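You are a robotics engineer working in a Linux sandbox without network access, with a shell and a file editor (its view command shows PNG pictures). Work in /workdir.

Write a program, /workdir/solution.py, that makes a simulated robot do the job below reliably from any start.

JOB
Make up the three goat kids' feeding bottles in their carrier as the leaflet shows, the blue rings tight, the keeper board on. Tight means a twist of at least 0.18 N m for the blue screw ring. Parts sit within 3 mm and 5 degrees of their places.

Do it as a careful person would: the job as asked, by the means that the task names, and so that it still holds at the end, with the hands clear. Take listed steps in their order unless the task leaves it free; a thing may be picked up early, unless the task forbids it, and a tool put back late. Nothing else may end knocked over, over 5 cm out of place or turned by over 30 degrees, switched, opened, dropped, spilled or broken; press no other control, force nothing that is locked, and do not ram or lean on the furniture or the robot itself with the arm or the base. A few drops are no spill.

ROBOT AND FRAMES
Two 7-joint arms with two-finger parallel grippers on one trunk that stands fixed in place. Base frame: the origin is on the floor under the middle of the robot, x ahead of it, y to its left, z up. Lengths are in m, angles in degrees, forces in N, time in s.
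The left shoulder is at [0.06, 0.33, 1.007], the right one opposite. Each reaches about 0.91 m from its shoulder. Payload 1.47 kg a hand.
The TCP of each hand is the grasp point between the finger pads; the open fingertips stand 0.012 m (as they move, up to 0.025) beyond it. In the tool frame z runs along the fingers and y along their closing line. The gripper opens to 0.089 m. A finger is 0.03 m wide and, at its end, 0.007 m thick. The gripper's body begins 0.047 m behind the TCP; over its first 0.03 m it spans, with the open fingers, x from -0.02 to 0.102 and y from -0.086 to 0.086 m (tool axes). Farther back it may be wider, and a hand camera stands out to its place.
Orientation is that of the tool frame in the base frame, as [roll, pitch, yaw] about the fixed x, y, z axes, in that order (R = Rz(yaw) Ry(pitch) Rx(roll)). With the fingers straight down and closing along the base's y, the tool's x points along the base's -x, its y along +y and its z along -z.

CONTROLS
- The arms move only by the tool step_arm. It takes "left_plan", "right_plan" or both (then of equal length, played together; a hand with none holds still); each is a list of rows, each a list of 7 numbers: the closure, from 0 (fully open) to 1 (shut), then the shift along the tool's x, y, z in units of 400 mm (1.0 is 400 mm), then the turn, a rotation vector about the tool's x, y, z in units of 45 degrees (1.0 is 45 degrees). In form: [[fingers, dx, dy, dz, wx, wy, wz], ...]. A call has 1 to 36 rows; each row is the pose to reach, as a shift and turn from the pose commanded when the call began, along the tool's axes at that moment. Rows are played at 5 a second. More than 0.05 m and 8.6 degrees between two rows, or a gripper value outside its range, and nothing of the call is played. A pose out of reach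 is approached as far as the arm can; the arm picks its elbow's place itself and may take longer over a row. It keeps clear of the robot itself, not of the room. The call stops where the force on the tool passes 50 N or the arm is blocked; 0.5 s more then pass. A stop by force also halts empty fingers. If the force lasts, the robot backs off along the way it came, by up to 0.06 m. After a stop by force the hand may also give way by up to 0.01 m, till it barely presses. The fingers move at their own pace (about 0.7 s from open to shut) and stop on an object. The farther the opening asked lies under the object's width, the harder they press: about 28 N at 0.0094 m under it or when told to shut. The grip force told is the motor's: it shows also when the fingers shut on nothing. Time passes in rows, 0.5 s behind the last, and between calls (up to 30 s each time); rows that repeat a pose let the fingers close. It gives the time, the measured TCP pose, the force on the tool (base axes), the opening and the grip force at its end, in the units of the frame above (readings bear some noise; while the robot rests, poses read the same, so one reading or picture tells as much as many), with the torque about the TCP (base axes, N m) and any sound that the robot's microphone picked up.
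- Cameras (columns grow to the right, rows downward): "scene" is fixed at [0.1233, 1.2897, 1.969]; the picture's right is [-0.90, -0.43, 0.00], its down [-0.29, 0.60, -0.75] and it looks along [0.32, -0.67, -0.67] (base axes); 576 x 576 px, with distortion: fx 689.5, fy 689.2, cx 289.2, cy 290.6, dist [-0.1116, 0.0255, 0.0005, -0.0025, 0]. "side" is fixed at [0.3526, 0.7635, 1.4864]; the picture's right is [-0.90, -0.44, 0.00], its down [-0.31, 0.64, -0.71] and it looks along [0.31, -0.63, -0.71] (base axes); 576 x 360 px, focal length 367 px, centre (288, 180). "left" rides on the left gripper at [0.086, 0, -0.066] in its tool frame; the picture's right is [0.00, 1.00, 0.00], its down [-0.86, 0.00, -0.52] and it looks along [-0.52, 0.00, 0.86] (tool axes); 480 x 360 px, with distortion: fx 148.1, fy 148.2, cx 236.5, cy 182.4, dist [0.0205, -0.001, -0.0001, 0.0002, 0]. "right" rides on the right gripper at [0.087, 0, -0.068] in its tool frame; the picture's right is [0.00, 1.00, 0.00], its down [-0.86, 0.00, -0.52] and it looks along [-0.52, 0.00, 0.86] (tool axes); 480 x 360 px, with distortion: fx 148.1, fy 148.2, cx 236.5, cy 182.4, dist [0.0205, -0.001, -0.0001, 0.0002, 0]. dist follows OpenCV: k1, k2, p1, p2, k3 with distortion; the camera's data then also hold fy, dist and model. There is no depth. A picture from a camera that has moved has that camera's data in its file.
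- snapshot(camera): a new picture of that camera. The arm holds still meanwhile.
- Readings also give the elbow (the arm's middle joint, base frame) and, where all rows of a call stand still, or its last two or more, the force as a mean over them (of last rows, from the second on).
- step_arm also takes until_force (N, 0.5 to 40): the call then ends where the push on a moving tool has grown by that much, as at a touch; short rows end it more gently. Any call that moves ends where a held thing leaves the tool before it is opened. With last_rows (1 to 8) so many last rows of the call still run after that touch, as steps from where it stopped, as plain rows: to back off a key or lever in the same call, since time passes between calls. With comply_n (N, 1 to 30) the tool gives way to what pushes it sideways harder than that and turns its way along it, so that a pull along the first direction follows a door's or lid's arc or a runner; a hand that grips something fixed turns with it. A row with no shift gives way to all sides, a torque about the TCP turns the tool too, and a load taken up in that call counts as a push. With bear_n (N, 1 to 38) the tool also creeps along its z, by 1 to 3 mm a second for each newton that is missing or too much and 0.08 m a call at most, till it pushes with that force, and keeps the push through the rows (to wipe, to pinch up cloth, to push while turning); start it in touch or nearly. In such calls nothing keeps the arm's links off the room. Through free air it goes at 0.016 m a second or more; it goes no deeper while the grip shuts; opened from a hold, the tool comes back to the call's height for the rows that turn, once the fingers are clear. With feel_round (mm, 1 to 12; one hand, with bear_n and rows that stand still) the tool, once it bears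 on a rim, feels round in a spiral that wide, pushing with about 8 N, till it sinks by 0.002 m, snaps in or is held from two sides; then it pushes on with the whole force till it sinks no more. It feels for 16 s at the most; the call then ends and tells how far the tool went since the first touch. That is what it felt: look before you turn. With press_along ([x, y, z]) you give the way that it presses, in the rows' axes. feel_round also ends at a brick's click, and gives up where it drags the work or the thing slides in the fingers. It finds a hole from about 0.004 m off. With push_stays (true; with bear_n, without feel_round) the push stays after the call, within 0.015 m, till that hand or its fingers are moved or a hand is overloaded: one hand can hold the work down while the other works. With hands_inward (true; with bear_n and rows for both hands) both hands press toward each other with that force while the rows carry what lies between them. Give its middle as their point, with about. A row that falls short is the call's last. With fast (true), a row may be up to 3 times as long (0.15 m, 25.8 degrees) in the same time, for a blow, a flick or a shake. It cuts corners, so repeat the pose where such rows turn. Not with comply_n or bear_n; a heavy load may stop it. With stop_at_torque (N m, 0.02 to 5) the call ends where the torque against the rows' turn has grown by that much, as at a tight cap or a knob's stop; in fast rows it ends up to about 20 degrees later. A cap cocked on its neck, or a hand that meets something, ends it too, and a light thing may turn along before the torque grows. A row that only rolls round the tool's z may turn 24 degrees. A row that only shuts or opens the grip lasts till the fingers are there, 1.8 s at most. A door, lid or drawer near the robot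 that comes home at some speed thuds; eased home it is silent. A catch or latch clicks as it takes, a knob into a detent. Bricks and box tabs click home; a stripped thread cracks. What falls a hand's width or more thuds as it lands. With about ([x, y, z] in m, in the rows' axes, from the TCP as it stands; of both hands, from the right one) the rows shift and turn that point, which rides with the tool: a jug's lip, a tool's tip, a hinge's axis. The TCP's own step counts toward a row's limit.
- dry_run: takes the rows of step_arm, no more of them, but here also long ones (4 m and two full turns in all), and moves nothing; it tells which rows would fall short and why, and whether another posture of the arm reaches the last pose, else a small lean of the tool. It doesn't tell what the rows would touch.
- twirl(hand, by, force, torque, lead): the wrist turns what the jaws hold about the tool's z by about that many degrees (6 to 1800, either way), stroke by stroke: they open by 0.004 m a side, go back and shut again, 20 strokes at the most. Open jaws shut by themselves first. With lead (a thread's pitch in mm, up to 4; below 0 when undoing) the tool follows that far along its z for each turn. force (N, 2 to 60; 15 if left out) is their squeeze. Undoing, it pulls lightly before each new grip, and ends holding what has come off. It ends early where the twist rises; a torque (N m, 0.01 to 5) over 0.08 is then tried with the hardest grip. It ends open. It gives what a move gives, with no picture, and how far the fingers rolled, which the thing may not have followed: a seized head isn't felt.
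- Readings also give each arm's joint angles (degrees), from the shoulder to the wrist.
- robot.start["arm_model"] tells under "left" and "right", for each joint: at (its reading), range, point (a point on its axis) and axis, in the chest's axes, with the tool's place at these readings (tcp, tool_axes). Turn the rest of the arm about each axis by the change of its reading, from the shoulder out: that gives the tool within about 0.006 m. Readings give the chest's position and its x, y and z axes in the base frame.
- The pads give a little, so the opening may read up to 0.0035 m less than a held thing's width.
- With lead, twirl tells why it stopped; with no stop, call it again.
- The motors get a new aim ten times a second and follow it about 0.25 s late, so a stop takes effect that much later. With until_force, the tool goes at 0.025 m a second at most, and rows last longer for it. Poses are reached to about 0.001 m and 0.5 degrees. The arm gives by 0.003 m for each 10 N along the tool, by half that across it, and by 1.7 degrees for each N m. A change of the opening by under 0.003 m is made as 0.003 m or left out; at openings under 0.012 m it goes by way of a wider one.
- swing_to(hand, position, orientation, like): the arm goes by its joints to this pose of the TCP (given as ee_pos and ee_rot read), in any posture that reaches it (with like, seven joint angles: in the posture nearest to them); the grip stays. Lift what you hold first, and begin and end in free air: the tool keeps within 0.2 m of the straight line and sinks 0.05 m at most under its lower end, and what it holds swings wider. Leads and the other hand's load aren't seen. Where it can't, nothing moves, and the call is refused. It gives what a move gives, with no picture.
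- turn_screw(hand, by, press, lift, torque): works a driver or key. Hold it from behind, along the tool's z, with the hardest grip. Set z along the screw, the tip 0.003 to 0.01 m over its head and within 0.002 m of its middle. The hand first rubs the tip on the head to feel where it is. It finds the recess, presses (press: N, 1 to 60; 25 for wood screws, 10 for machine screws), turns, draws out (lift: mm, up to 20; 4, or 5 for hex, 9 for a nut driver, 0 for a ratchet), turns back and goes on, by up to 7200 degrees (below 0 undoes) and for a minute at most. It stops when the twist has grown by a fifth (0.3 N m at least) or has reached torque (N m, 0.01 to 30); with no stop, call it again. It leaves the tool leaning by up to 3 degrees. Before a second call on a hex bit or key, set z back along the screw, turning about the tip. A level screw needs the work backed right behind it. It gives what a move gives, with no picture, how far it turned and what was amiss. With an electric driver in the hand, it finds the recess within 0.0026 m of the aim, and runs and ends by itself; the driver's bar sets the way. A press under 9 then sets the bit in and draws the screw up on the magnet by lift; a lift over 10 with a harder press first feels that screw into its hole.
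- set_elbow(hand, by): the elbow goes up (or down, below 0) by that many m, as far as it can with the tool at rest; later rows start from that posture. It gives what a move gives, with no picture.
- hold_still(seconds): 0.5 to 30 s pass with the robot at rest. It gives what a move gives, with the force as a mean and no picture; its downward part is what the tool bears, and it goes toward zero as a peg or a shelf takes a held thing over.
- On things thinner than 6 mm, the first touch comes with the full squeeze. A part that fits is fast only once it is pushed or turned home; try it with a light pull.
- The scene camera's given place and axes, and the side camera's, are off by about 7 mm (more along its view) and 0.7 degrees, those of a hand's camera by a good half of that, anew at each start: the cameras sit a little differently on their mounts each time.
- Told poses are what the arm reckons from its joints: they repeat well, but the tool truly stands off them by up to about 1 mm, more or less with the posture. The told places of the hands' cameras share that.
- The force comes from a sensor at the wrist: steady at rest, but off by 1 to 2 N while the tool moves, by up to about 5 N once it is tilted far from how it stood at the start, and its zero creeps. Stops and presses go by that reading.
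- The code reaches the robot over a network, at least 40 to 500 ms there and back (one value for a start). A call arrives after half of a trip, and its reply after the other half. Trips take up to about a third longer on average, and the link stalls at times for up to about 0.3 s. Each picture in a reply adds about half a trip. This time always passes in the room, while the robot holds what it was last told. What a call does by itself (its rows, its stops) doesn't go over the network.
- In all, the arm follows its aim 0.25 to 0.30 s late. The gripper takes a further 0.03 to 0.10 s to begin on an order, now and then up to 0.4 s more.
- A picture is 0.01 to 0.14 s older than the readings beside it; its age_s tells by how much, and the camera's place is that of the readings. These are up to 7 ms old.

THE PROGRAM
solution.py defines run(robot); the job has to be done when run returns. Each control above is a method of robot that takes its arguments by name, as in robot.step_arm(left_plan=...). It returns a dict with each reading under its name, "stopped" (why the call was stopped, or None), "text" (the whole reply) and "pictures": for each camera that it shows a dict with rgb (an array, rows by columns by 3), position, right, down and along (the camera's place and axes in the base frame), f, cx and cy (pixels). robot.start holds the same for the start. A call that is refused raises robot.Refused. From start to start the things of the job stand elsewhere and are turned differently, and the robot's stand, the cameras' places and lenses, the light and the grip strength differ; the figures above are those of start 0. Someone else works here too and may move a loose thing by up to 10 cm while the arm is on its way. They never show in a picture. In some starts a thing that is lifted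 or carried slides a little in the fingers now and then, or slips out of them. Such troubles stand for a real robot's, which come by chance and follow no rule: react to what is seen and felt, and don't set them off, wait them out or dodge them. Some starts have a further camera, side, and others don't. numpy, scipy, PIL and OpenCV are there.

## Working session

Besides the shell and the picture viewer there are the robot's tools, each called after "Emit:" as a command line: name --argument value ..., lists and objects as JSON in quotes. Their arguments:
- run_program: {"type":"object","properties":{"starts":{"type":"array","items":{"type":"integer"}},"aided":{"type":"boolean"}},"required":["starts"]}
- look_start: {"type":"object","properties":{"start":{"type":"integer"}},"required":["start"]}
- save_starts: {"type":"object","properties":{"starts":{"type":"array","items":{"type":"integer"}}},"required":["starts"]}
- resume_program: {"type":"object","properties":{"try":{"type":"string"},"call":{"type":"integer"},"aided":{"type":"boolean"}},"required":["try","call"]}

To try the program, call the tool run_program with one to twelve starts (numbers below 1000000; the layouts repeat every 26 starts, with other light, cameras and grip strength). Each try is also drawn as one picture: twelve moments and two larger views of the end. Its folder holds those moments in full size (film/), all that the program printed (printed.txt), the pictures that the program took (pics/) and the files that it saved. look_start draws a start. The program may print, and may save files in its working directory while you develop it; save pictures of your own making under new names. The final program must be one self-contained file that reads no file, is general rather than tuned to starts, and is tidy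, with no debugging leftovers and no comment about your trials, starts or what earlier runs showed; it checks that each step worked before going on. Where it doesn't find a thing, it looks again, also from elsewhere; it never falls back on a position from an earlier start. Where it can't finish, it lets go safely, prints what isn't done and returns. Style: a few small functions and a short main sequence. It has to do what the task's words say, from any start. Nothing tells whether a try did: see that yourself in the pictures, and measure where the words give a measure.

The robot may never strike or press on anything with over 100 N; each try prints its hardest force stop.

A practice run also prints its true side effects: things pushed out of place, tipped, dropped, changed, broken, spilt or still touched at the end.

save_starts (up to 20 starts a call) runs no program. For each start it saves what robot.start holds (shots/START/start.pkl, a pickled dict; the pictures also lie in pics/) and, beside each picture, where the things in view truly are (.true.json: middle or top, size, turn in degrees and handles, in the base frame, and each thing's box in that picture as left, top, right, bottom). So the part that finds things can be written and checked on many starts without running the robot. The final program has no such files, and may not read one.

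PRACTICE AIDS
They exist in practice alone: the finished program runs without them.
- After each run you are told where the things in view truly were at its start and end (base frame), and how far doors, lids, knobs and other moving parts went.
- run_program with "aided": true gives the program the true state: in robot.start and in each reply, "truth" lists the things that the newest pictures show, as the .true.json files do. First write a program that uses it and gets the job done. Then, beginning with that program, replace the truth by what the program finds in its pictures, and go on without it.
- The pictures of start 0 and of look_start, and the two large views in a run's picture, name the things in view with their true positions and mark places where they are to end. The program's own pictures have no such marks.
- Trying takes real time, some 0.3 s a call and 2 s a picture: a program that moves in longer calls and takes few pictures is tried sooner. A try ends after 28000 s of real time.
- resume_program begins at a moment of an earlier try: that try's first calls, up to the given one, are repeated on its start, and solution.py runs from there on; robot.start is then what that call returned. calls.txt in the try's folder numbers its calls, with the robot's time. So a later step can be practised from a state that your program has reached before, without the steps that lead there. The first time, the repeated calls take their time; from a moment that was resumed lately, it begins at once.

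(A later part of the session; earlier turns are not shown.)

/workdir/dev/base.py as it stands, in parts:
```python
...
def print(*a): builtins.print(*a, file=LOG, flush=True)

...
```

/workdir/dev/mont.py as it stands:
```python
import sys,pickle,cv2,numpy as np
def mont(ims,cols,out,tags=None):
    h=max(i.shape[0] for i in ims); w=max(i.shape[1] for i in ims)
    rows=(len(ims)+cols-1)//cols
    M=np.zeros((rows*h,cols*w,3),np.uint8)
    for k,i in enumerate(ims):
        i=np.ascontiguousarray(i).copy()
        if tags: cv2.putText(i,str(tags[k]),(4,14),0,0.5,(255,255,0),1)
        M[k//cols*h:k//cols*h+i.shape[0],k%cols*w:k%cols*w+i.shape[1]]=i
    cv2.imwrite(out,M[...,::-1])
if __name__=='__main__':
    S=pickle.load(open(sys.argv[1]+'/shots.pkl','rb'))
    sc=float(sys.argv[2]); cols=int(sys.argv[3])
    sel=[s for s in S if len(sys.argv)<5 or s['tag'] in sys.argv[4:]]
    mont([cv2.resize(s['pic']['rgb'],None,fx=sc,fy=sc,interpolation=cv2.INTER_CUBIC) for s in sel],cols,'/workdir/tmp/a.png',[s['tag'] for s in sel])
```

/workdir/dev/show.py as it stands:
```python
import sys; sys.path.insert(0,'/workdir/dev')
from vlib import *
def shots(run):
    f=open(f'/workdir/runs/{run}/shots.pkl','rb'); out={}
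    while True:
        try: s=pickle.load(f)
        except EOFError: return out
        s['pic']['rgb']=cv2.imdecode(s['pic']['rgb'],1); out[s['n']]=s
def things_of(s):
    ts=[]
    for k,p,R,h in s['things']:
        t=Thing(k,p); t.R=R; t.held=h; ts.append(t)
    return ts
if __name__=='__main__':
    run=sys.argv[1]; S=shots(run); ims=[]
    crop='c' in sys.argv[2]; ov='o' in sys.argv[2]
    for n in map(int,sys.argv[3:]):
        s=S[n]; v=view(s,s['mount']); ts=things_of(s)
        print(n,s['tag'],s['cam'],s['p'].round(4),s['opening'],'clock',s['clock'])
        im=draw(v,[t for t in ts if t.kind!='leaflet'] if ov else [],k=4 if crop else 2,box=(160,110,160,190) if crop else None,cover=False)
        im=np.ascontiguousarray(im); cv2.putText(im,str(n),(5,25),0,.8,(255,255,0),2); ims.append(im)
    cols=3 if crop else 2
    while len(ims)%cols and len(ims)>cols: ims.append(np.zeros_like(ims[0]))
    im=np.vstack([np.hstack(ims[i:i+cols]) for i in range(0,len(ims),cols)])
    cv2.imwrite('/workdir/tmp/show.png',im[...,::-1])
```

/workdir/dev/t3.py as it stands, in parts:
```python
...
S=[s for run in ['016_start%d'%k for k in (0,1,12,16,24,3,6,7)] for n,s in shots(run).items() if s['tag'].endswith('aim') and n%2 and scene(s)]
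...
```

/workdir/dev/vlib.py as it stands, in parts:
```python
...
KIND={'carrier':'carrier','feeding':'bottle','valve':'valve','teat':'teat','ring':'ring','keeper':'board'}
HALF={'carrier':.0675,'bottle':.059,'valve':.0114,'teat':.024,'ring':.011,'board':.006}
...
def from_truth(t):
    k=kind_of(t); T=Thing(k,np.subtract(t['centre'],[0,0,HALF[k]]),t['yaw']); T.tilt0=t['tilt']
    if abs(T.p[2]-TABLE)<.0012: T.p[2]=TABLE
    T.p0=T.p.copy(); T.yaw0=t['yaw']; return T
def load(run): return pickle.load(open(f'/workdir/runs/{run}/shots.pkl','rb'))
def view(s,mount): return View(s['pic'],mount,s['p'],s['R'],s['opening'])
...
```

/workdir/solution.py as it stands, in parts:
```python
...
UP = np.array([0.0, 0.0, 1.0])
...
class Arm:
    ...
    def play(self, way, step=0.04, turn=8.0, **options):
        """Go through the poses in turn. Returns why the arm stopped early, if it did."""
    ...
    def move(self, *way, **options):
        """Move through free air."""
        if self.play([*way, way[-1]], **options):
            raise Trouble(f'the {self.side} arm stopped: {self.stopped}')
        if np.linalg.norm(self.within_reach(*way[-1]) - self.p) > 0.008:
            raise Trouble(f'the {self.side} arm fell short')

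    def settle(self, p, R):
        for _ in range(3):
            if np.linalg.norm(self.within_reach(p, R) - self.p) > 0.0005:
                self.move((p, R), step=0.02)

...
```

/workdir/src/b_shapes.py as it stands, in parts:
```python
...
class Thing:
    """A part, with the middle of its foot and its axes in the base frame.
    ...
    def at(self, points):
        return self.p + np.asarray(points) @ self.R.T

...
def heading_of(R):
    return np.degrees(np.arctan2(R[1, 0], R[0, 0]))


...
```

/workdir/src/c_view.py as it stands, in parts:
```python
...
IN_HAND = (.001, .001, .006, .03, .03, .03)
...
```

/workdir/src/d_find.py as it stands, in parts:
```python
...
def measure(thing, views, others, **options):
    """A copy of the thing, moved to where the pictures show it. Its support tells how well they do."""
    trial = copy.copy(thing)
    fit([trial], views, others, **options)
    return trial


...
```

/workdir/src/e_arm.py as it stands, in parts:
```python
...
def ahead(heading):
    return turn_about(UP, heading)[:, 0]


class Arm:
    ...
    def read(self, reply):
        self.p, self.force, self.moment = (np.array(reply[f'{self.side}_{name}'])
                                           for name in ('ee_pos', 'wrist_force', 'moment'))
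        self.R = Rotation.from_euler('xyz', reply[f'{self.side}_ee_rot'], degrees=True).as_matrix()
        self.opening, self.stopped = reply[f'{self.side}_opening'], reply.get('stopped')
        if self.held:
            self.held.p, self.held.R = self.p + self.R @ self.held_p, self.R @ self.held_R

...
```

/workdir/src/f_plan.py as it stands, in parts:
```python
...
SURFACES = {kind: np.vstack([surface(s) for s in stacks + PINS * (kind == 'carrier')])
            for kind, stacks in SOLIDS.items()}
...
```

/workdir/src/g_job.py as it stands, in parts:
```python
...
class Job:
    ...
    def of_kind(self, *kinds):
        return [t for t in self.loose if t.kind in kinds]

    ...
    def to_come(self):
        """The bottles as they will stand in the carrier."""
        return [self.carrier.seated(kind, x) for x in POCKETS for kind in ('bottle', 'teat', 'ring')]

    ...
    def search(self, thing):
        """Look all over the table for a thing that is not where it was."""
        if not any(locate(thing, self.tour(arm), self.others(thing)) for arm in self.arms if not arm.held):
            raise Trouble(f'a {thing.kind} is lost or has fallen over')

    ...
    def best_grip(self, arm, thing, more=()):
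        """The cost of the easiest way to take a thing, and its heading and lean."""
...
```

```bash
cd /workdir
sed -n 298,308p runs/019_start2/calls.txt; grep -A2 "aim #56" runs/019_start2/log.txt | cut -c1-200
cat > dev/x4.py <<'E'

def run(robot):
    a = Arm(robot, 'left'); a.closure = 1.0
    out = open('log.txt', 'w')
    def truth():
        r = robot.snapshot(camera='left')
        near = lambda k: min([u for u in r['truth'] if k in u['name']], key=lambda u: np.linalg.norm(u['centre'] - a.p))
        return ' '.join('%s%s t%d' % (k[0], near(k)['centre'], near(k)['tilt']) for k in ('ring', 'teat', 'valve', 'feeding'))
    p0, R = a.p.copy(), a.R.copy()
    print('start', p0, truth(), file=out, flush=True)
    for dx, dy in ((0, 0), (1, 0), (-1, 0), (0, 1), (0, -1), (2, 0), (-2, 0), (0, 2), (0, -2), (3, 0), (0, -3)):
        q = p0 + np.array([dx, dy, 0]) / 1000
        a.move((q, R)); a.settle(q, R)
        line = ''
        for f in (4, 8, 14):
            s = a.play([(q - UP * .018, R)] * 2, until_force=f, step=.002)
            line += ' | F%d short %.1f f%s' % (f, 28 + 1000 * (a.p[2] - p0[2]), a.force)
            if not s: break
        print(dx, dy, line, truth(), file=out, flush=True)
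        a.move((np.array([*a.p[:2], p0[2]]), R))
E
cat src/[a-f]*.py dev/x4.py > solution.py
```

```text
298 438.5 s step_arm
299 439.5 s step_arm
300 443.4 s step_arm
301 443.5 s snapshot
302 445.0 s step_arm
303 447.9 s step_arm
304 448.9 s step_arm
305 449.9 s step_arm
306 450.9 s step_arm
307 452.4 s step_arm
308 454.3 s step_arm
 443.4  aim #56 held ring e[0.6 0.1 -0.2] tilt0 s0.91/265 | target bottle e[0.3 -0.5 0.0] tilt0 y0.0 s-1.00/-1 | MISS [-0.3 -0.6]
 452.4   lower ring short 15.2 lat [0.2 0.2] f [ 0.2 -0.3 -0.7] stop True q[11,29,2,94,-1,37,1] call 307 REJ
 454.3  aim #57 held ring e[0.0 0.5 -0.3] tilt1 s0.91/265 | target bottle e[-0.1 -0.1 0.0] tilt0 y-1.0 s-1.00/-1 | MISS [-0.1 -0.6]
```

Emit:
resume_program --try "019_start2" --call 306 --aided true

```text
start 2: the program crashed; ended at 523 s after 62 calls; force stops 0; side effects: pw teat ring is still touched; picture: runs/022_start2/film.png
truly, at the start (base frame, m): wooden bottle carrier middle [0.717, 0.18, 0.807], turned -90.0 degrees; square feeding bottle middle [0.625, 0.412, 0.799], turned -93.0 degrees; yellow flow valve middle [0.573, -0.028, 0.751], turned -105.0 degrees; red rubber teat middle [0.647, -0.029, 0.764], turned -117.0 degrees; square feeding bottle middle [0.606, 0.53, 0.799], turned -59.0 degrees; yellow flow valve middle [0.558, -0.113, 0.751], turned -87.0 degrees; red rubber teat middle [0.735, -0.141, 0.764], turned -120.0 degrees; square feeding bottle middle [0.74, 0.467, 0.799], turned -81.0 degrees; yellow flow valve middle [0.668, -0.096, 0.751], turned -92.0 degrees; red rubber teat middle [0.649, -0.231, 0.764], turned -76.0 degrees; dark keeper board middle [0.6, 0.196, 0.746], turned -94.0 degrees; blue screw ring middle [0.771, -0.039,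 0.751], turned 25.0 degrees; blue screw ring middle [0.808, -0.112, 0.751], turned -25.0 degrees; blue screw ring middle [0.745, -0.251, 0.751], turned -7.0 degrees
truly, at the end (base frame, m): wooden bottle carrier middle [0.717, 0.18, 0.807], turned -90.0 degrees; square feeding bottle middle [0.716, 0.265, 0.814], turned -90.0 degrees; yellow flow valve middle [0.716, 0.181, 0.876], turned -79.0 degrees; red rubber teat middle [0.717, 0.096, 0.899], turned -111.0 degrees; square feeding bottle middle [0.717, 0.096, 0.814], turned -92.0 degrees; yellow flow valve middle [0.717, 0.096, 0.876], turned -71.0 degrees; red rubber teat middle [0.715, 0.265, 0.899], turned -82.0 degrees; square feeding bottle middle [0.716, 0.181, 0.814], turned -90.0 degrees; yellow flow valve middle [0.716, 0.265, 0.876], turned -63.0 degrees; red rubber teat middle [0.715, 0.181, 0.899], turned -41.0 degrees; dark keeper board middle [0.6, 0.196, 0.746], turned -94.0 degrees; blue screw ring middle [0.717, 0.096, 0.87], turned -37.0 degrees; blue screw ring middle [0.808, -0.112, 0.751], turned -25.0 degrees; blue screw ring middle [0.716, 0.179, 0.89], turned 29.0 degrees; bottle leaflet middle [0.974, 0.211, 0.873], turned -72.0 degrees
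Traceback (most recent call last):
  File "solution.py", line 534, in run
    a.move((np.array([*a.p[:2], p0[2]]), R))
    ~~~~~~^^^^^^^^^^^^^^^^^^^^^^^^^^^^^^^^^^
  File "solution.py", line 424, in move
    raise Trouble(f'the {self.side} arm fell short')
<run_path>.Trouble: the left arm fell short
```

```bash
cd /workdir && cat runs/022_start2/log.txt
```

```text
start [0.715  0.1817 0.9234] r[0.717, 0.181, 0.898] t0 t[0.716, 0.18, 0.899] t0 v[0.716, 0.181, 0.876] t0 f[0.717, 0.181, 0.814] t0
0 0  | F4 short 10.6 f[ 0.  -0.5  0.7] r[0.717, 0.18, 0.88] t4 t[0.717, 0.18, 0.899] t0 v[0.718, 0.18, 0.876] t0 f[0.717, 0.181, 0.814] t0
1 0  | F4 short 10.7 f[-0.1 -0.6  0.4] r[0.718, 0.181, 0.88] t4 t[0.717, 0.181, 0.899] t0 v[0.718, 0.181, 0.877] t0 f[0.717, 0.181, 0.814] t0
-1 0  | F4 short 9.7 f[ 0.2 -0.6  0. ] r[0.716, 0.181, 0.88] t3 t[0.716, 0.181, 0.899] t0 v[0.716, 0.181, 0.876] t0 f[0.717, 0.181, 0.814] t0
0 1  | F4 short 10.5 f[-0.1 -0.7  0.4] r[0.717, 0.182, 0.88] t3 t[0.717, 0.181, 0.899] t0 v[0.717, 0.181, 0.876] t0 f[0.717, 0.181, 0.814] t0
0 -1  | F4 short 9.9 f[ 0.  -0.4  0. ] r[0.718, 0.179, 0.88] t3 t[0.717, 0.18, 0.899] t0 v[0.717, 0.18, 0.876] t0 f[0.717, 0.181, 0.814] t0
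2 0  | F4 short 16.9 f[ 0.  -0.4  0.1] | F8 short 10.5 f[-0.2 -0.5  0.5] r[0.719, 0.181, 0.88] t4 t[0.719, 0.181, 0.899] t0 v[0.718, 0.181, 0.876] t0 f[0.717, 0.181, 0.814] t0
-2 0  | F4 short 19.5 f[ 0.2 -0.4  0.2] | F8 short 16.8 f[-0.8  0.5  6.1] r[0.717, 0.181, 0.887] t4 t[0.72, 0.181, 0.899] t1 v[0.719, 0.181, 0.877] t1 f[0.718, 0.181, 0.814] t1
0 2  | F4 short 19.5 f[ 0.1 -0.5  0.3] | F8 short 17.8 f[-0.2 -0.4  0.6] | F14 short 17.0 f[-0.3 -0.3  7.8] r[0.719, 0.182, 0.888] t3 t[0.717, 0.181, 0.899] t1 v[0.717, 0.18, 0.876] t0 f[0.716, 0.181, 0.814] t0
0 -2  | F4 short 18.5 f[-0.2 -0.6  0.8] | F8 short 18.2 f[-0.2 -0.6  1. ] | F14 short 17.9 f[-0.9 -0.6  8.8] r[0.719, 0.178, 0.889] t3 t[0.718, 0.182, 0.899] t3 v[0.718, 0.181, 0.877] t1 f[0.717, 0.181, 0.814] t1
```

```bash
cd /workdir && tail -8 runs/022_start2/calls.txt; tail -5 runs/022_start2/printed.txt; ls runs/022_start2/pics | tail -3
```

```text
361 513.7 s step_arm
362 514.7 s step_arm
363 515.8 s step_arm
364 518.0 s step_arm
365 519.8 s step_arm
366 521.7 s step_arm
367 521.7 s snapshot
368 522.8 s step_arm
    a.move((np.array([*a.p[:2], p0[2]]), R))
    ~~~~~~^^^^^^^^^^^^^^^^^^^^^^^^^^^^^^^^^^
  File "solution.py", line 424, in move
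    raise Trouble(f'the {self.side} arm fell short')
<run_path>.Trouble: the left arm fell short
407_left.png
414_left.json
414_left.png
```

View /workdir/runs/022_start2/film.png

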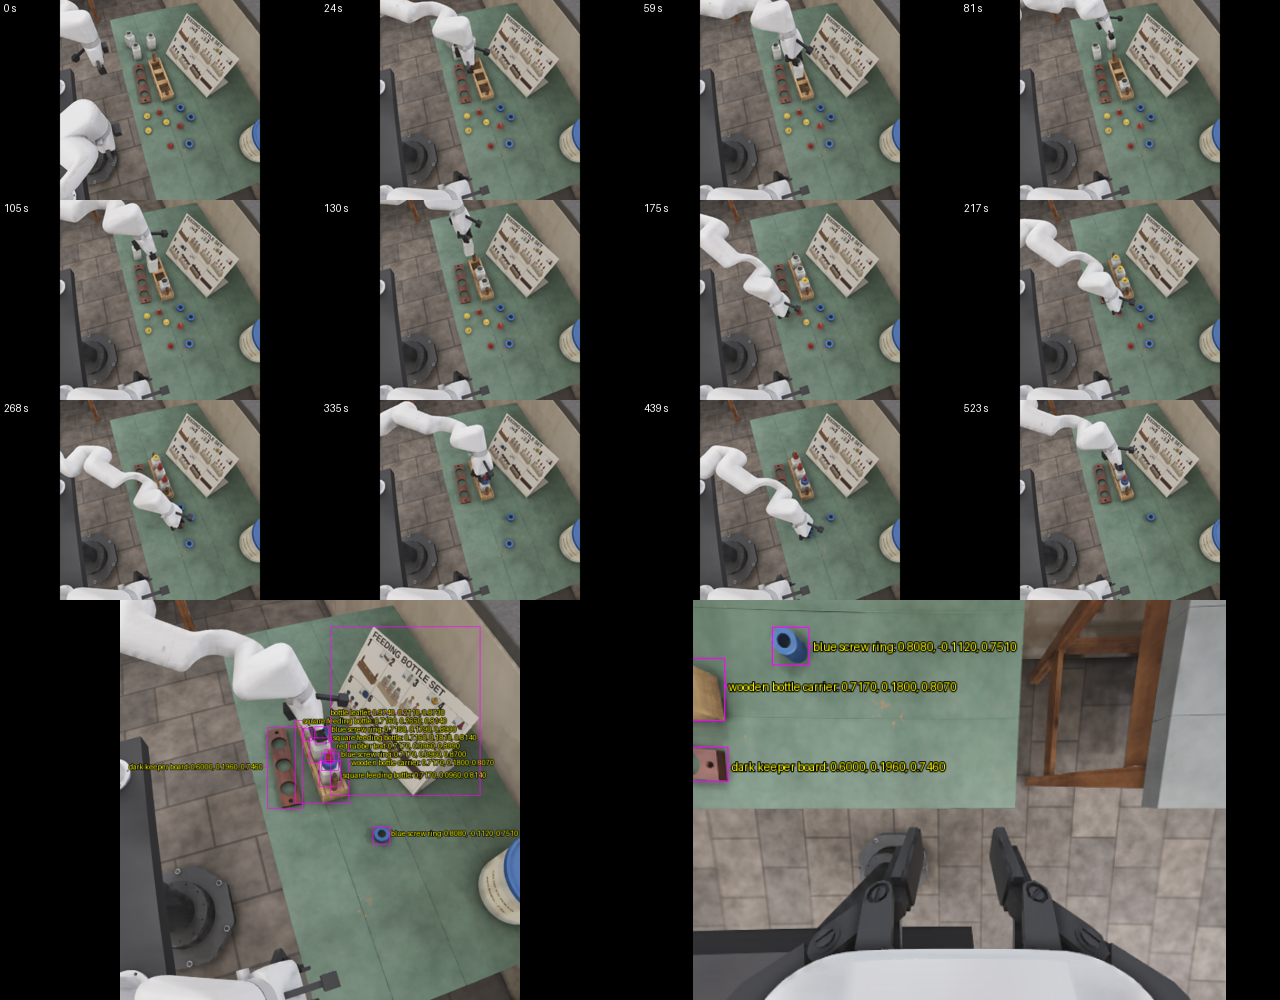

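```bash
cd /workdir && cat > dev/t4.py <<'E'
import sys,re; sys.path.insert(0,'/workdir/dev')
from show import *
rows=[]
for run in sorted(glob.glob('/workdir/runs/019*')):
    name=run.split('/')[-1]; S=shots(name); L=open(run+'/log.txt').read().split('\n')
    for i,l in enumerate(L):
        m=re.search(r'aim #(\d+) held ring',l)
        if not m: continue
        nxt=next((k for k in L[i+1:i+4] if 'lower ring' in k),None)
        if not nxt: continue
        lat=np.array(re.search(r'lat \[(.*?)\]',nxt)[1].split(),float)
        s=S[int(m[1])]; v=view(s,s['mount']); ts=things_of(s); held=next(t for t in ts if t.held)
        near=lambda k: min([t for t in ts if t.kind==k],key=lambda t: np.linalg.norm((t.p-held.p-.045*ahead(heading_of(s['R'])))[:2]))
        b=near('bottle'); t=near('teat')
        B=measure(b,[v],[u for u in ts if u is not b]); T=measure(t,[v],[u for u in ts if u is not t])
        H=measure(held,[v],[],freedom=IN_HAND,reaches=(8,6,4,3,2,2))
        H2=measure(held,[v],[],freedom=(.002,.002,.001,.01,.01,.01),reaches=(4,3,2,2))
        tr=lambda k,p: min([np.array(u['centre']) for u in s['truth'] if k in u['name']],key=lambda c: np.linalg.norm((c-p)[:2]))[:2]
        f=lambda a:'%5.1f %5.1f'%tuple(a)
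        dh=(H2.p-held.p)[:2]*1e3; bt=(T.p-B.p)[:2]*1e3; true_h=(tr('ring',held.p)-held.p[:2])*1e3; true_t=(tr('teat',b.p)-B.p[:2])*1e3; true_b=(tr('feeding',b.p)-B.p[:2])*1e3
        print(name[4:].ljust(8),m[1],'REJ' if 'REJ' in nxt else '   ','dh',f(dh),'true',f(true_h),'| t-b',f(bt),'true t',f(true_t),'b',f(true_b),'| lat',f(lat),'| vis ring-teat %.1f ring-bottle %.1f'%(np.linalg.norm(dh+lat-bt),np.linalg.norm(dh+lat)),'true %.1f %.1f'%(np.linalg.norm(true_h+lat-true_t),np.linalg.norm(true_h+lat-true_b)))
        rows.append((*dh,*true_h,*bt,*true_t,*true_b))
r=np.array(rows); rms=lambda a: np.sqrt((a**2).sum(1).mean()).round(2)
dh,th,bt,tt,tb=r[:,0:2],r[:,2:4],r[:,4:6],r[:,6:8],r[:,8:10]
for nm,c in (('now',0*dh),('held fit',-dh),('teat',bt),('half teat',bt/2),('held fit + teat',bt-dh),('held fit + half',bt/2-dh)):
    print(nm,'to teat',rms(th+c-tt),'to bottle',rms(th+c-tb))
E
python3 dev/t4.py
```

```text
start10  69 REJ dh   1.0  -0.8 true   0.3   0.2 | t-b  -1.1  -1.0 true t  -1.9  -0.1 b  -0.9  -0.1 | lat   0.6   0.2 | vis ring-teat 2.8 ring-bottle 1.7 true 2.9 1.9
start10  70     dh   0.6  -0.9 true   0.7  -0.9 | t-b  -1.0  -1.1 true t  -1.4  -1.1 b  -0.4  -0.1 | lat   0.4  -0.5 | vis ring-teat 2.0 ring-bottle 1.7 true 2.5 2.0
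start10  76     dh   0.4   0.4 true   0.2   0.4 | t-b  -1.6   0.4 true t  -1.4   0.2 b  -0.4   0.2 | lat   0.3   0.0 | vis ring-teat 2.4 ring-bottle 0.8 true 1.9 0.9
start10  82     dh  -2.8   2.3 true  -3.7   3.0 | t-b  -0.8  -0.5 true t  -0.5   0.1 b  -0.5   0.1 | lat  -0.0  -0.6 | vis ring-teat 2.9 ring-bottle 3.3 true 3.9 3.9
start11  51     dh  -0.3  -0.4 true   0.0   0.7 | t-b   0.7  -0.2 true t   1.2   0.6 b   0.2   0.6 | lat   0.6  -0.5 | vis ring-teat 0.8 ring-bottle 0.9 true 0.7 0.6
start11  57     dh   0.2  -0.6 true  -0.3   0.4 | t-b   0.2  -0.6 true t  -0.6   0.4 b  -0.6   0.4 | lat  -0.1  -0.4 | vis ring-teat 0.4 ring-bottle 1.0 true 0.5 0.5
start11  63     dh  -0.6  -0.2 true  -0.8   0.7 | t-b   0.3  -1.0 true t  -0.7  -0.2 b   0.3   0.8 | lat   0.1  -0.4 | vis ring-teat 0.8 ring-bottle 0.7 true 0.5 1.1
start13  48     dh   0.5  -0.6 true   0.2  -0.7 | t-b  -0.4   0.2 true t   0.1  -0.4 b   0.1  -0.4 | lat  -0.3  -1.0 | vis ring-teat 1.9 ring-bottle 1.6 true 1.3 1.3
start13  56     dh   1.1  -0.6 true   1.2  -0.0 | t-b   0.7  -0.2 true t   0.7   0.4 b   0.7  -0.6 | lat   0.8  -0.6 | vis ring-teat 1.5 ring-bottle 2.2 true 1.7 1.3
start13  62     dh   0.2  -0.7 true   0.3   0.2 | t-b   0.2  -0.2 true t   0.2  -0.2 b   0.2  -0.2 | lat   0.2  -0.4 | vis ring-teat 0.9 ring-bottle 1.2 true 0.3 0.3
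start14  60     dh   0.0  -0.3 true   0.4  -0.3 | t-b  -0.1  -0.5 true t  -0.3  -0.6 b  -0.3  -0.6 | lat  -0.1  -0.9 | vis ring-teat 0.6 ring-bottle 1.2 true 0.8 0.8
start14  63 REJ dh   0.6  -1.0 true   0.8  -1.0 | t-b  -1.1  -0.1 true t  -1.2  -0.4 b  -0.2  -0.4 | lat   0.7  -0.3 | vis ring-teat 2.7 ring-bottle 1.8 true 2.9 1.9
start15  48     dh   0.1  -0.1 true   0.8  -0.1 | t-b   0.3   0.1 true t   1.2  -0.4 b   1.2  -0.4 | lat   0.3   0.2 | vis ring-teat 0.1 ring-bottle 0.4 true 0.5 0.5
start15  54     dh  -0.1  -0.8 true   0.9  -0.8 | t-b  -0.1  -0.4 true t   1.1   0.0 b   1.1   0.0 | lat   1.1  -0.2 | vis ring-teat 1.2 ring-bottle 1.4 true 1.3 1.3
start15  60     dh   0.1  -0.8 true   0.9  -0.7 | t-b  -0.1  -0.3 true t   1.0  -0.3 b   1.0  -0.3 | lat   0.5  -0.4 | vis ring-teat 1.1 ring-bottle 1.3 true 0.9 0.9
start19  57 REJ dh  -0.5  -1.0 true  -0.7   0.1 | t-b  -0.5   0.6 true t  -1.1   2.3 b  -1.1   0.3 | lat   0.2   0.7 | vis ring-teat 1.0 ring-bottle 0.4 true 1.7 0.8
start19  58     dh  -0.2  -0.7 true  -0.7  -0.3 | t-b  -0.4  -0.4 true t  -1.1   0.2 b  -1.1   0.2 | lat   0.6  -0.3 | vis ring-teat 1.0 ring-bottle 1.1 true 1.3 1.3
start19  64     dh   0.0  -1.3 true  -0.9  -0.2 | t-b  -0.1   0.3 true t  -1.0   1.4 b  -1.0   0.4 | lat   0.0   0.5 | vis ring-teat 1.2 ring-bottle 0.8 true 1.1 0.2
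start19  70 REJ dh  -0.1  -1.4 true  -1.3  -0.3 | t-b   0.9   0.7 true t   0.3   1.4 b  -0.7   1.4 | lat   0.2  -0.1 | vis ring-teat 2.3 ring-bottle 1.5 true 2.2 1.8
start19  71     dh  -0.0  -1.0 true  -1.1   0.4 | t-b   0.4   0.3 true t  -1.0   1.2 b  -1.0   1.2 | lat   0.1   0.5 | vis ring-teat 0.9 ring-bottle 0.5 true 0.3 0.3
start2   50     dh  -2.7   2.7 true  -2.4   2.7 | t-b  -1.0  -0.3 true t  -1.4  -0.9 b  -0.4   0.1 | lat   1.0   0.0 | vis ring-teat 3.0 ring-bottle 3.2 true 3.6 2.8
start2   56 REJ dh   0.2  -0.7 true  -0.7  -0.1 | t-b  -1.4  -0.1 true t  -1.3  -0.5 b  -0.3   0.5 | lat   0.2   0.2 | vis ring-teat 1.9 ring-bottle 0.6 true 1.0 0.5
start2   57 REJ dh   0.1  -0.1 true  -0.0  -0.5 | t-b   1.3  -0.0 true t   1.1   0.1 b   0.1   0.1 | lat   0.1  -0.3 | vis ring-teat 1.1 ring-bottle 0.4 true 1.4 0.9
start2   58     dh   0.9  -0.4 true   0.1  -0.2 | t-b  -0.0  -0.6 true t  -0.4  -0.8 b  -0.4   0.2 | lat   0.0  -0.3 | vis ring-teat 0.9 ring-bottle 1.1 true 0.6 0.9
start2   64     dh   0.2  -1.0 true  -0.3  -1.1 | t-b  -0.9  -0.0 true t  -1.6   0.2 b  -0.6   0.2 | lat   0.2   0.4 | vis ring-teat 1.5 ring-bottle 0.8 true 1.7 1.0
start4   48     dh   0.4  -0.6 true   0.3  -0.4 | t-b  -1.1   0.3 true t  -1.6  -0.4 b  -0.6  -0.4 | lat  -0.1   0.3 | vis ring-teat 1.4 ring-bottle 0.4 true 1.8 0.8
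start4   54 REJ dh   0.4  -0.6 true  -0.1  -1.2 | t-b   0.4  -0.2 true t  -0.8  -0.2 b  -0.8  -1.2 | lat   0.7  -0.4 | vis ring-teat 1.1 ring-bottle 1.5 true 2.0 1.5
start4   55     dh   0.5  -0.8 true  -0.1  -1.4 | t-b   0.6  -0.3 true t   0.2  -0.8 b   0.2  -0.8 | lat  -0.0  -0.0 | vis ring-teat 0.5 ring-bottle 0.9 true 0.6 0.6
start4   61     dh   0.5  -0.7 true  -0.0  -0.8 | t-b   0.1  -0.5 true t  -0.5  -1.3 b  -0.5  -1.3 | lat   0.6  -0.5 | vis ring-teat 1.2 ring-bottle 1.6 true 1.0 1.0
start5   51     dh  -0.8  -0.1 true  -0.2   1.1 | t-b  -0.5  -0.6 true t  -0.3   0.7 b  -0.3   0.7 | lat   0.1  -0.1 | vis ring-teat 0.4 ring-bottle 0.7 true 0.4 0.4
start5   57     dh   0.1  -0.7 true   0.1   1.2 | t-b   0.5  -0.7 true t  -0.2   1.1 b  -0.2   1.1 | lat  -0.6   0.5 | vis ring-teat 1.1 ring-bottle 0.5 true 0.7 0.7
start5   63     dh   0.1  -1.2 true   0.2   0.8 | t-b  -1.0   0.0 true t  -1.6   1.5 b  -0.6   1.5 | lat   0.2  -0.1 | vis ring-teat 1.9 ring-bottle 1.3 true 2.1 1.3
now to teat 1.61 to bottle 1.24
held fit to teat 1.12 to bottle 0.74
teat to teat 1.42 to bottle 1.43
half teat to teat 1.45 to bottle 1.26
held fit + teat to teat 0.68 to bottle 0.91
held fit + half to teat 0.81 to bottle 0.7
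```

```bash
cd /workdir && cat > dev/t5.py <<'E'
import sys,re; sys.path.insert(0,'/workdir/dev')
from show import *
CEN={'valve':'bottle','teat':'valve','ring':'bottle'}; NAME={v:k for k,v in KIND.items()}
OPT={'in_hand':IN_HAND,'a':(.002,.002,.001,.01,.01,.01),'b':(.002,.002,.003,.03,.03,.03),'c':(.003,.003,.005,.05,.05,.05),'d':(.002,.002,.003,.01,.01,.01)}
res={}
for run in sorted(glob.glob('/workdir/runs/019*')):
    name=run.split('/')[-1]; S=shots(name); L=open(run+'/log.txt').read().split('\n')
    for i,l in enumerate(L):
        m=re.search(r'aim #(\d+) held (\w+)',l)
        if not m: continue
        s=S[int(m[1])]; v=view(s,s['mount']); ts=things_of(s); held=next(t for t in ts if t.held); k=held.kind
        tk=CEN.get(k,'carrier')
        b=min([t for t in ts if t.kind==tk],key=lambda t: np.linalg.norm((t.p-held.p-.045*ahead(heading_of(s['R'])))[:2]))
        if tk=='carrier':
            C=Thing('carrier',b.p,b.yaw); B=measure(C,[v],[u for u in ts if u is not b])
        else: B=measure(b,[v],[u for u in ts if u is not b])
        def tr(t):
            c=t.at((0,0,HALF[t.kind])); u=min([u for u in s['truth'] if NAME[t.kind] in u['name'] and 'leaflet' not in u['name']],key=lambda u: np.linalg.norm(u['centre']-c)); return (u['centre']-c)*1e3,u['tilt']
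        eb=tr(B)[0]
        res.setdefault((k,'none'),[]).append([*(tr(held)[0]-eb*[1,1,0]),np.degrees(np.arccos(min(1,held.R[2,2]))),1])
        for o,fr in OPT.items():
            H=measure(held,[v],[],freedom=fr,reaches=(8,6,4,3,2,2))
            res.setdefault((k,o),[]).append([*(tr(H)[0]-eb*[1,1,0]),np.degrees(np.arccos(min(1,H.R[2,2]))),H.support])
for (k,o),r in sorted(res.items()):
    r=np.array(r); d=np.hypot(r[:,0],r[:,1])
    print(k.ljust(7),o.ljust(8),len(r),'mean',r[:,:3].mean(0).round(2),'lat rms %.2f max %.2f'%(np.sqrt((d**2).mean()),d.max()),'z sd %.1f'%r[:,2].std(),'tilt mean %.1f max %.1f'%(r[:,3].mean(),r[:,3].max()),'support min %.2f'%r[:,4].min())
E
python3 dev/t5.py
```

```text
board   a        7 mean [ 0.84 -0.61  0.19] lat rms 1.29 max 2.18 z sd 0.5 tilt mean 0.4 max 0.7 support min 0.72
board   b        7 mean [ 0.85 -0.61  0.05] lat rms 1.29 max 2.20 z sd 0.7 tilt mean 0.6 max 1.3 support min 0.72
board   c        7 mean [ 0.86 -0.59  0.03] lat rms 1.29 max 2.20 z sd 0.8 tilt mean 0.7 max 1.5 support min 0.72
board   d        7 mean [ 0.85 -0.62  0.19] lat rms 1.30 max 2.19 z sd 0.6 tilt mean 0.4 max 0.7 support min 0.72
board   in_hand  7 mean [ 0.85 -0.6   0.06] lat rms 1.29 max 2.18 z sd 0.7 tilt mean 0.6 max 1.3 support min 0.72
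board   none     7 mean [ 0.46 -0.56 -0.03] lat rms 1.26 max 2.14 z sd 0.5 tilt mean 0.3 max 0.4 support min 1.00
bottle  a        30 mean [-0.14  0.31 -0.84] lat rms 0.80 max 1.50 z sd 0.5 tilt mean 0.4 max 0.7 support min 0.70
bottle  b        30 mean [-0.4   0.38 -1.69] lat rms 0.90 max 1.52 z sd 0.7 tilt mean 0.6 max 0.9 support min 0.69
bottle  c        30 mean [-0.48  0.42 -1.94] lat rms 0.97 max 1.61 z sd 0.9 tilt mean 0.6 max 0.9 support min 0.69
bottle  d        30 mean [-0.32  0.36 -1.42] lat rms 0.87 max 1.50 z sd 0.6 tilt mean 0.5 max 0.8 support min 0.71
bottle  in_hand  30 mean [-0.44  0.41 -1.93] lat rms 0.93 max 1.48 z sd 1.0 tilt mean 0.6 max 1.0 support min 0.71
bottle  none     30 mean [ 0.09  0.29 -0.  ] lat rms 1.03 max 1.89 z sd 0.5 tilt mean 0.2 max 0.5 support min 1.00
ring    a        32 mean [ 0.05  0.4  -0.25] lat rms 0.74 max 1.31 z sd 0.4 tilt mean 0.3 max 0.7 support min 0.94
ring    b        32 mean [ 0.    0.43 -0.41] lat rms 0.77 max 1.33 z sd 0.5 tilt mean 0.7 max 1.9 support min 0.95
ring    c        32 mean [-0.01  0.43 -0.43] lat rms 0.77 max 1.35 z sd 0.5 tilt mean 0.9 max 2.6 support min 0.95
ring    d        32 mean [ 0.01  0.44 -0.39] lat rms 0.77 max 1.36 z sd 0.5 tilt mean 0.3 max 0.7 support min 0.95
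ring    in_hand  32 mean [ 0.    0.41 -0.4 ] lat rms 0.75 max 1.27 z sd 0.5 tilt mean 0.7 max 2.2 support min 0.95
ring    none     32 mean [ 0.06 -0.07  0.1 ] lat rms 1.23 max 4.23 z sd 0.5 tilt mean 0.2 max 0.6 support min 1.00
teat    a        27 mean [ 0.18 -0.38  0.45] lat rms 1.61 max 4.27 z sd 0.5 tilt mean 0.2 max 0.5 support min 0.25
teat    b        27 mean [ 0.19 -0.54  0.2 ] lat rms 1.59 max 4.29 z sd 1.5 tilt mean 0.8 max 2.1 support min 0.20
teat    c        27 mean [ 0.22 -0.43  0.1 ] lat rms 1.70 max 5.32 z sd 2.6 tilt mean 1.3 max 3.6 support min 0.33
teat    d        27 mean [ 0.2  -0.5   0.31] lat rms 1.56 max 4.25 z sd 1.4 tilt mean 0.2 max 0.5 support min 0.20
teat    in_hand  27 mean [-0.05 -0.34 -0.96] lat rms 1.05 max 2.16 z sd 3.2 tilt mean 0.7 max 1.6 support min 0.30
teat    none     27 mean [-0.27 -0.27  0.43] lat rms 0.99 max 1.97 z sd 0.5 tilt mean 0.2 max 0.5 support min 1.00
valve   a        29 mean [-0.12 -0.06  0.11] lat rms 0.71 max 1.69 z sd 0.4 tilt mean 0.2 max 0.5 support min 0.55
valve   b        29 mean [-0.24 -0.01 -0.15] lat rms 0.80 max 2.11 z sd 0.6 tilt mean 0.3 max 0.7 support min 0.60
valve   c        29 mean [-0.28  0.08 -0.28] lat rms 0.90 max 2.40 z sd 0.9 tilt mean 0.5 max 1.8 support min 0.55
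valve   d        29 mean [-0.25 -0.02 -0.19] lat rms 0.78 max 1.80 z sd 0.7 tilt mean 0.2 max 0.4 support min 0.55
valve   in_hand  29 mean [-0.22 -0.16 -0.06] lat rms 0.82 max 1.63 z sd 0.7 tilt mean 0.4 max 0.9 support min 0.55
valve   none     29 mean [-0.1  -0.31  0.21] lat rms 0.93 max 1.61 z sd 0.4 tilt mean 0.2 max 0.4 support min 1.00
```

```bash
cd /workdir && cat dev/moves.py | head -20; python3 - <<'E'
import pickle
L=pickle.load(open('/workdir/tmp/layouts.pkl','rb')); print(type(L), (list(L.items())[0] if isinstance(L,dict) else L[0]).__repr__()[:700])
E
```

```text
import sys; sys.path.insert(0,'/workdir/dev')
from show import *
def raw(run):
    f=open(f'{run}/shots.pkl','rb')
    while True:
        try: yield pickle.load(f)
        except EOFError: return
for run in sorted(r for p in sys.argv[1:] for r in glob.glob(f'/workdir/runs/{p}*')):
    told=[]
    for s in raw(run):
        ts=things_of(s)
        if len(ts)<14: continue
        for u in parts(s):
            T=from_truth(u)
            if T.p[2]>TABLE+.002: continue
            same=[t for t in ts if t.kind==T.kind]; m=min(same,key=lambda t:np.linalg.norm(t.p-T.p))
            if np.linalg.norm(m.p-T.p)>.018 and not any(np.linalg.norm(T.p-q)<.005 for q in told):
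                told.append(T.p)
                tr=[from_truth(w) for w in parts(s) if kind_of(w)==T.kind]
                gone=[t for t in same if all(np.linalg.norm(t.p-w.p)>.01 for w in tr) and not t.held]
<class 'dict'> (0, [{'name': 'wooden bottle carrier', 'centre': [0.729, 0.137, 0.807], 'size': [0.284, 0.078, 0.135], 'yaw': -87.0, 'tilt': 0, 'foot_top_z': [0.74, 0.875], 'box': [224, 122, 296, 226]}, {'name': 'square feeding bottle', 'centre': [0.555, 0.38, 0.799], 'size': [0.052, 0.052, 0.118], 'yaw': -103.0, 'tilt': 0, 'foot_top_z': [0.74, 0.858], 'box': [263, 243, 295, 293]}, {'name': 'yellow flow valve', 'centre': [0.568, -0.014, 0.751], 'size': [0.035, 0.035, 0.023], 'yaw': -116.0, 'tilt': 0, 'foot_top_z': [0.74, 0.763], 'box': [330, 164, 342, 174]}, {'name': 'red rubber teat', 'centre': [0.714, -0.063, 0.764], 'size': [0.035, 0.035, 0.048], 'yaw': -65.0, 'tilt': 0, 'foot_top_z': [0.74, 0.788], 'box
```

```bash
cd /workdir && cat > dev/t6.py <<'E'
import sys; sys.path.insert(0,'/workdir/dev')
from vlib import *
exec(open('/workdir/src/g_job.py').read())
class Rb: start={f'{s}_{k}':v for s in('left','right') for k,v in dict(ee_pos=[0,0,1],wrist_force=[0,0,0],moment=[0,0,0],ee_rot=[180,0,0],opening=.089).items()}
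L=pickle.load(open('/workdir/tmp/layouts.pkl','rb'))
for n,tr in sorted(L.items()):
    j=Job(Rb()); j.loose=[from_truth(t) for t in tr if any(k in t['name'] for k in KIND) and 'leaflet' not in t['name']]
    b=j.of_kind('board')[0]; c=j.carrier
    gap=cKDTree(c.at(SURFACES['carrier'])[:,:2]).query(b.at(SURFACES['board'])[:,:2])[0].min()
    loc=(b.p-c.p)@c.R
    print(n,'board',b.p[:2].round(3),'yaw %.0f'%b.yaw,'carrier',c.p[:2].round(3),'%.0f'%c.yaw,'gap %.0f'%(gap*1e3),'local',(loc[:2]*1e3).round(),'now %.0f later %.0f'%(j.best_grip(j.left,b)[0],j.best_grip(j.left,b,j.to_come())[0]))
E
python3 dev/t6.py; grep -E "MOVED|board" runs/019_start13/log.txt | cut -c1-200 | head
```

```text
0 board [0.592 0.185] yaw -101 carrier [0.729 0.137] -87 gap 42 local [ -55. -134.] now 5 later 5
1 board [0.571 0.125] yaw -83 carrier [0.75  0.152] -97 gap 80 local [  49. -174.] now 50 later 50
2 board [0.6   0.196] yaw -94 carrier [0.717 0.18 ] -90 gap 40 local [ -16. -117.] now 4 later 4
3 board [0.586 0.122] yaw -89 carrier [0.729 0.147] -85 gap 66 local [  12. -145.] now 2 later 2
4 board [0.576 0.116] yaw -83 carrier [0.725 0.176] -77 gap 76 local [  25. -159.] now 1 later 1
5 board [0.574 0.183] yaw -99 carrier [0.71 0.15] -84 gap 36 local [ -47. -132.] now 3 later 3
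6 board [0.58  0.137] yaw -100 carrier [0.691 0.117] -90 gap 21 local [ -20. -111.] now 6 later 6
7 board [0.579 0.138] yaw -90 carrier [0.742 0.172] -107 gap 56 local [  80. -146.] now 51 later 51
8 board [0.571 0.169] yaw -84 carrier [0.71  0.151] -99 gap 36 local [   4. -140.] now 3 later 3
9 board [0.614 0.187] yaw -91 carrier [0.73 0.18] -82 gap 26 local [ -23. -114.] now 3 later 3
10 board [0.553 0.147] yaw -90 carrier [0.711 0.188] -96 gap 76 local [  57. -153.] now 3 later 3
11 board [0.59  0.193] yaw -92 carrier [0.695 0.189] -84 gap 17 local [ -15. -104.] now 118 later 119
12 board [0.569 0.175] yaw -94 carrier [0.735 0.137] -81 gap 69 local [ -64. -158.] now 4 later 4
13 board [0.602 0.147] yaw -89 carrier [0.7  0.16] -89 gap 30 local [ 11. -98.] now 123 later 123
14 board [0.606 0.168] yaw -101 carrier [0.729 0.185] -89 gap 26 local [  15. -123.] now 4 later 4
15 board [0.557 0.202] yaw -87 carrier [0.723 0.135] -69 gap 52 local [-122. -131.] now 1 later 1
16 board [0.583 0.124] yaw -86 carrier [0.689 0.142] -88 gap 34 local [  14. -107.] now 7 later 9
17 board [0.563 0.14 ] yaw -96 carrier [0.735 0.159] -83 gap 73 local [  -2. -173.] now 3 later 3
18 board [0.571 0.168] yaw -80 carrier [0.718 0.147] -103 gap 27 local [  13. -148.] now 4 later 4
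19 board [0.596 0.186] yaw -84 carrier [0.705 0.191] -90 gap 27 local [   5. -109.] now 5 later 8
20 board [0.576 0.141] yaw -91 carrier [0.675 0.158] -89 gap 26 local [ 15. -99.] now 123 later 123
21 board [0.572 0.15 ] yaw -86 carrier [0.691 0.148] -87 gap 48 local [  -8. -119.] now 2 later 2
22 board [0.589 0.177] yaw -89 carrier [0.729 0.139] -68 gap 23 local [ -88. -116.] now 1 later 7
23 board [0.557 0.188] yaw -93 carrier [0.707 0.144] -80 gap 53 local [ -69. -140.] now 2 later 2
24 board [0.573 0.193] yaw -89 carrier [0.699 0.167] -85 gap 48 local [ -37. -123.] now 3 later 3
25 board [0.569 0.179] yaw -87 carrier [0.695 0.15 ] -94 gap 42 local [ -20. -128.] now 3 later 3
 477.0   MOVED #52 target [ 0.628 -0.07 ] by [-52.3 70.5] ring e[6.1 -8.8 0.0] tilt0 s0.92/318
 481.0   MOVED #53 target [ 0.622 -0.061] by [-6.1 8.4] ring e[0.1 -0.4 0.0] tilt0 s0.92/318
 783.4 TROUBLE in try_to_take there is no room to grip a board call 470
 783.4 TROUBLE in try_to_take there is no room to grip a board call 470
 783.4 TROUBLE in try_to_take there is no room to grip a board call 470
 783.4 TROUBLE in try_to_take there is no room to grip a board call 470
 783.4 TROUBLE in try_to_take there is no room to grip a board call 470
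```

```bash
cd /workdir && python3 - <<'E'
import pickle,glob
s=pickle.load(open(sorted(glob.glob('shots/*/start.pkl'))[0],'rb'))
m=s['arm_model']['left']
for j in (m['joints'] if 'joints' in m else m): print(j)
E
ls shots | tr '\n' ' '
```

```text
at
range
point
axis
slides
tcp
tool_axes
0 1 10 11 12 13 14 15 16 17 18 19 2 20 21 22 23 24 25 3 4 5 6 7 8 9 
```

```bash
cd /workdir && python3 - <<'E'
import pickle,glob
s=pickle.load(open(sorted(glob.glob('shots/*/start.pkl'))[0],'rb'))
m=s['arm_model']['left']; print(m['range']); print(m['at'])
E
```

```text
[[-175.0, 175.0], [-116.0, 118.0], [-175.0, 175.0], [-3.0, 181.0], [-175.0, 175.0], [-95.0, 178.0], [-175.0, 175.0]]
[61.04, -27.24, -22.74, 117.59, -10.19, 87.84, -138.98]
```

```bash
cd /workdir && python3 dev/moves.py 014 016 019 2>&1 | cut -c1-200 | tail -30; grep -h "MOVED" runs/016*/log.txt runs/019*/log.txt | cut -c1-120
```

```text
014_start1 42 part/fetch/try_to_take teat [ 0.675 -0.124] by [-65.  53.]  tilt 0 gap 71 ring
016_start12 54 part/fetch/try_to_take teat [ 0.541 -0.215] by [-80. -15.]  tilt 0 gap 167 ring
016_start3 13 fit_part/sits bottle [0.697 0.531] by [  4. -33.] dyaw 8 tilt 0 gap 78 bottle
016_start3 44 part/fetch/try_to_take teat [ 0.765 -0.214] by [ 20. -51.]  tilt 0 gap 99 ring
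016_start7 55 part/fetch/try_to_take ring [ 0.718 -0.226] by [-33. -53.]  tilt 0 gap 153 ring
016_start7 56 part/fetch/try_to_take ring [ 0.699 -0.258] by [-19. -33.]  tilt 0 gap 188 ring
019_start10 50 part/fetch/try_to_take valve [ 0.642 -0.07 ] by [ 14. -90.]  tilt 0 gap 10 teat
019_start13 52 part/fetch/try_to_take ring [ 0.622 -0.061] by [-58.  79.]  tilt 0 gap 45 board
 282.3   MOVED #50 target [ 0.642 -0.07 ] by [14.0 -89.7] valve e[0.2 -0.0 0.4] tilt0 s0.97/250
 477.0   MOVED #52 target [ 0.628 -0.07 ] by [-52.3 70.5] ring e[6.1 -8.8 0.0] tilt0 s0.92/318
 481.0   MOVED #53 target [ 0.622 -0.061] by [-6.1 8.4] ring e[0.1 -0.4 0.0] tilt0 s0.92/318
```

```bash
cd /workdir && cat > tmp/q.py <<'E'
import sys; sys.path.insert(0,'/workdir/dev')
from show import *
def raw(run):
    f=open(f'{run}/shots.pkl','rb')
    while True:
        try: yield pickle.load(f)
        except EOFError: return
L=pickle.load(open('/workdir/tmp/layouts.pkl','rb'))
for run in sorted(r for p in sys.argv[1:] for r in glob.glob(f'/workdir/runs/{p}*')):
    n=int(run.split('start')[1])%26
    for key in ('carrier','keeper'):
        c0=[t for t in L[n] if key in t['name']][0]; last=np.array(c0['centre'])
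        for s in raw(run):
            for u in s['truth']:
                if key in u['name'] and u['centre'][2]<.81 and np.linalg.norm(u['centre']-last)>.008 and 'aim' not in s['tag']:
                    print(run[14:],key,s['n'],s['tag'][-20:],c0['centre'],c0['yaw'],'->',u['centre'],u['yaw']); last=np.array(u['centre'])
E
python3 tmp/q.py 014 016 019
```

```text
016_start24 carrier 5 survey/tour [0.699, 0.167, 0.807] -85.0 -> [0.716, 0.233, 0.807] -86.0
019_start11 keeper 13 rt/fetch/try_to_take [0.59, 0.193, 0.746] -92.0 -> [0.56, 0.2, 0.746] -92.0
```

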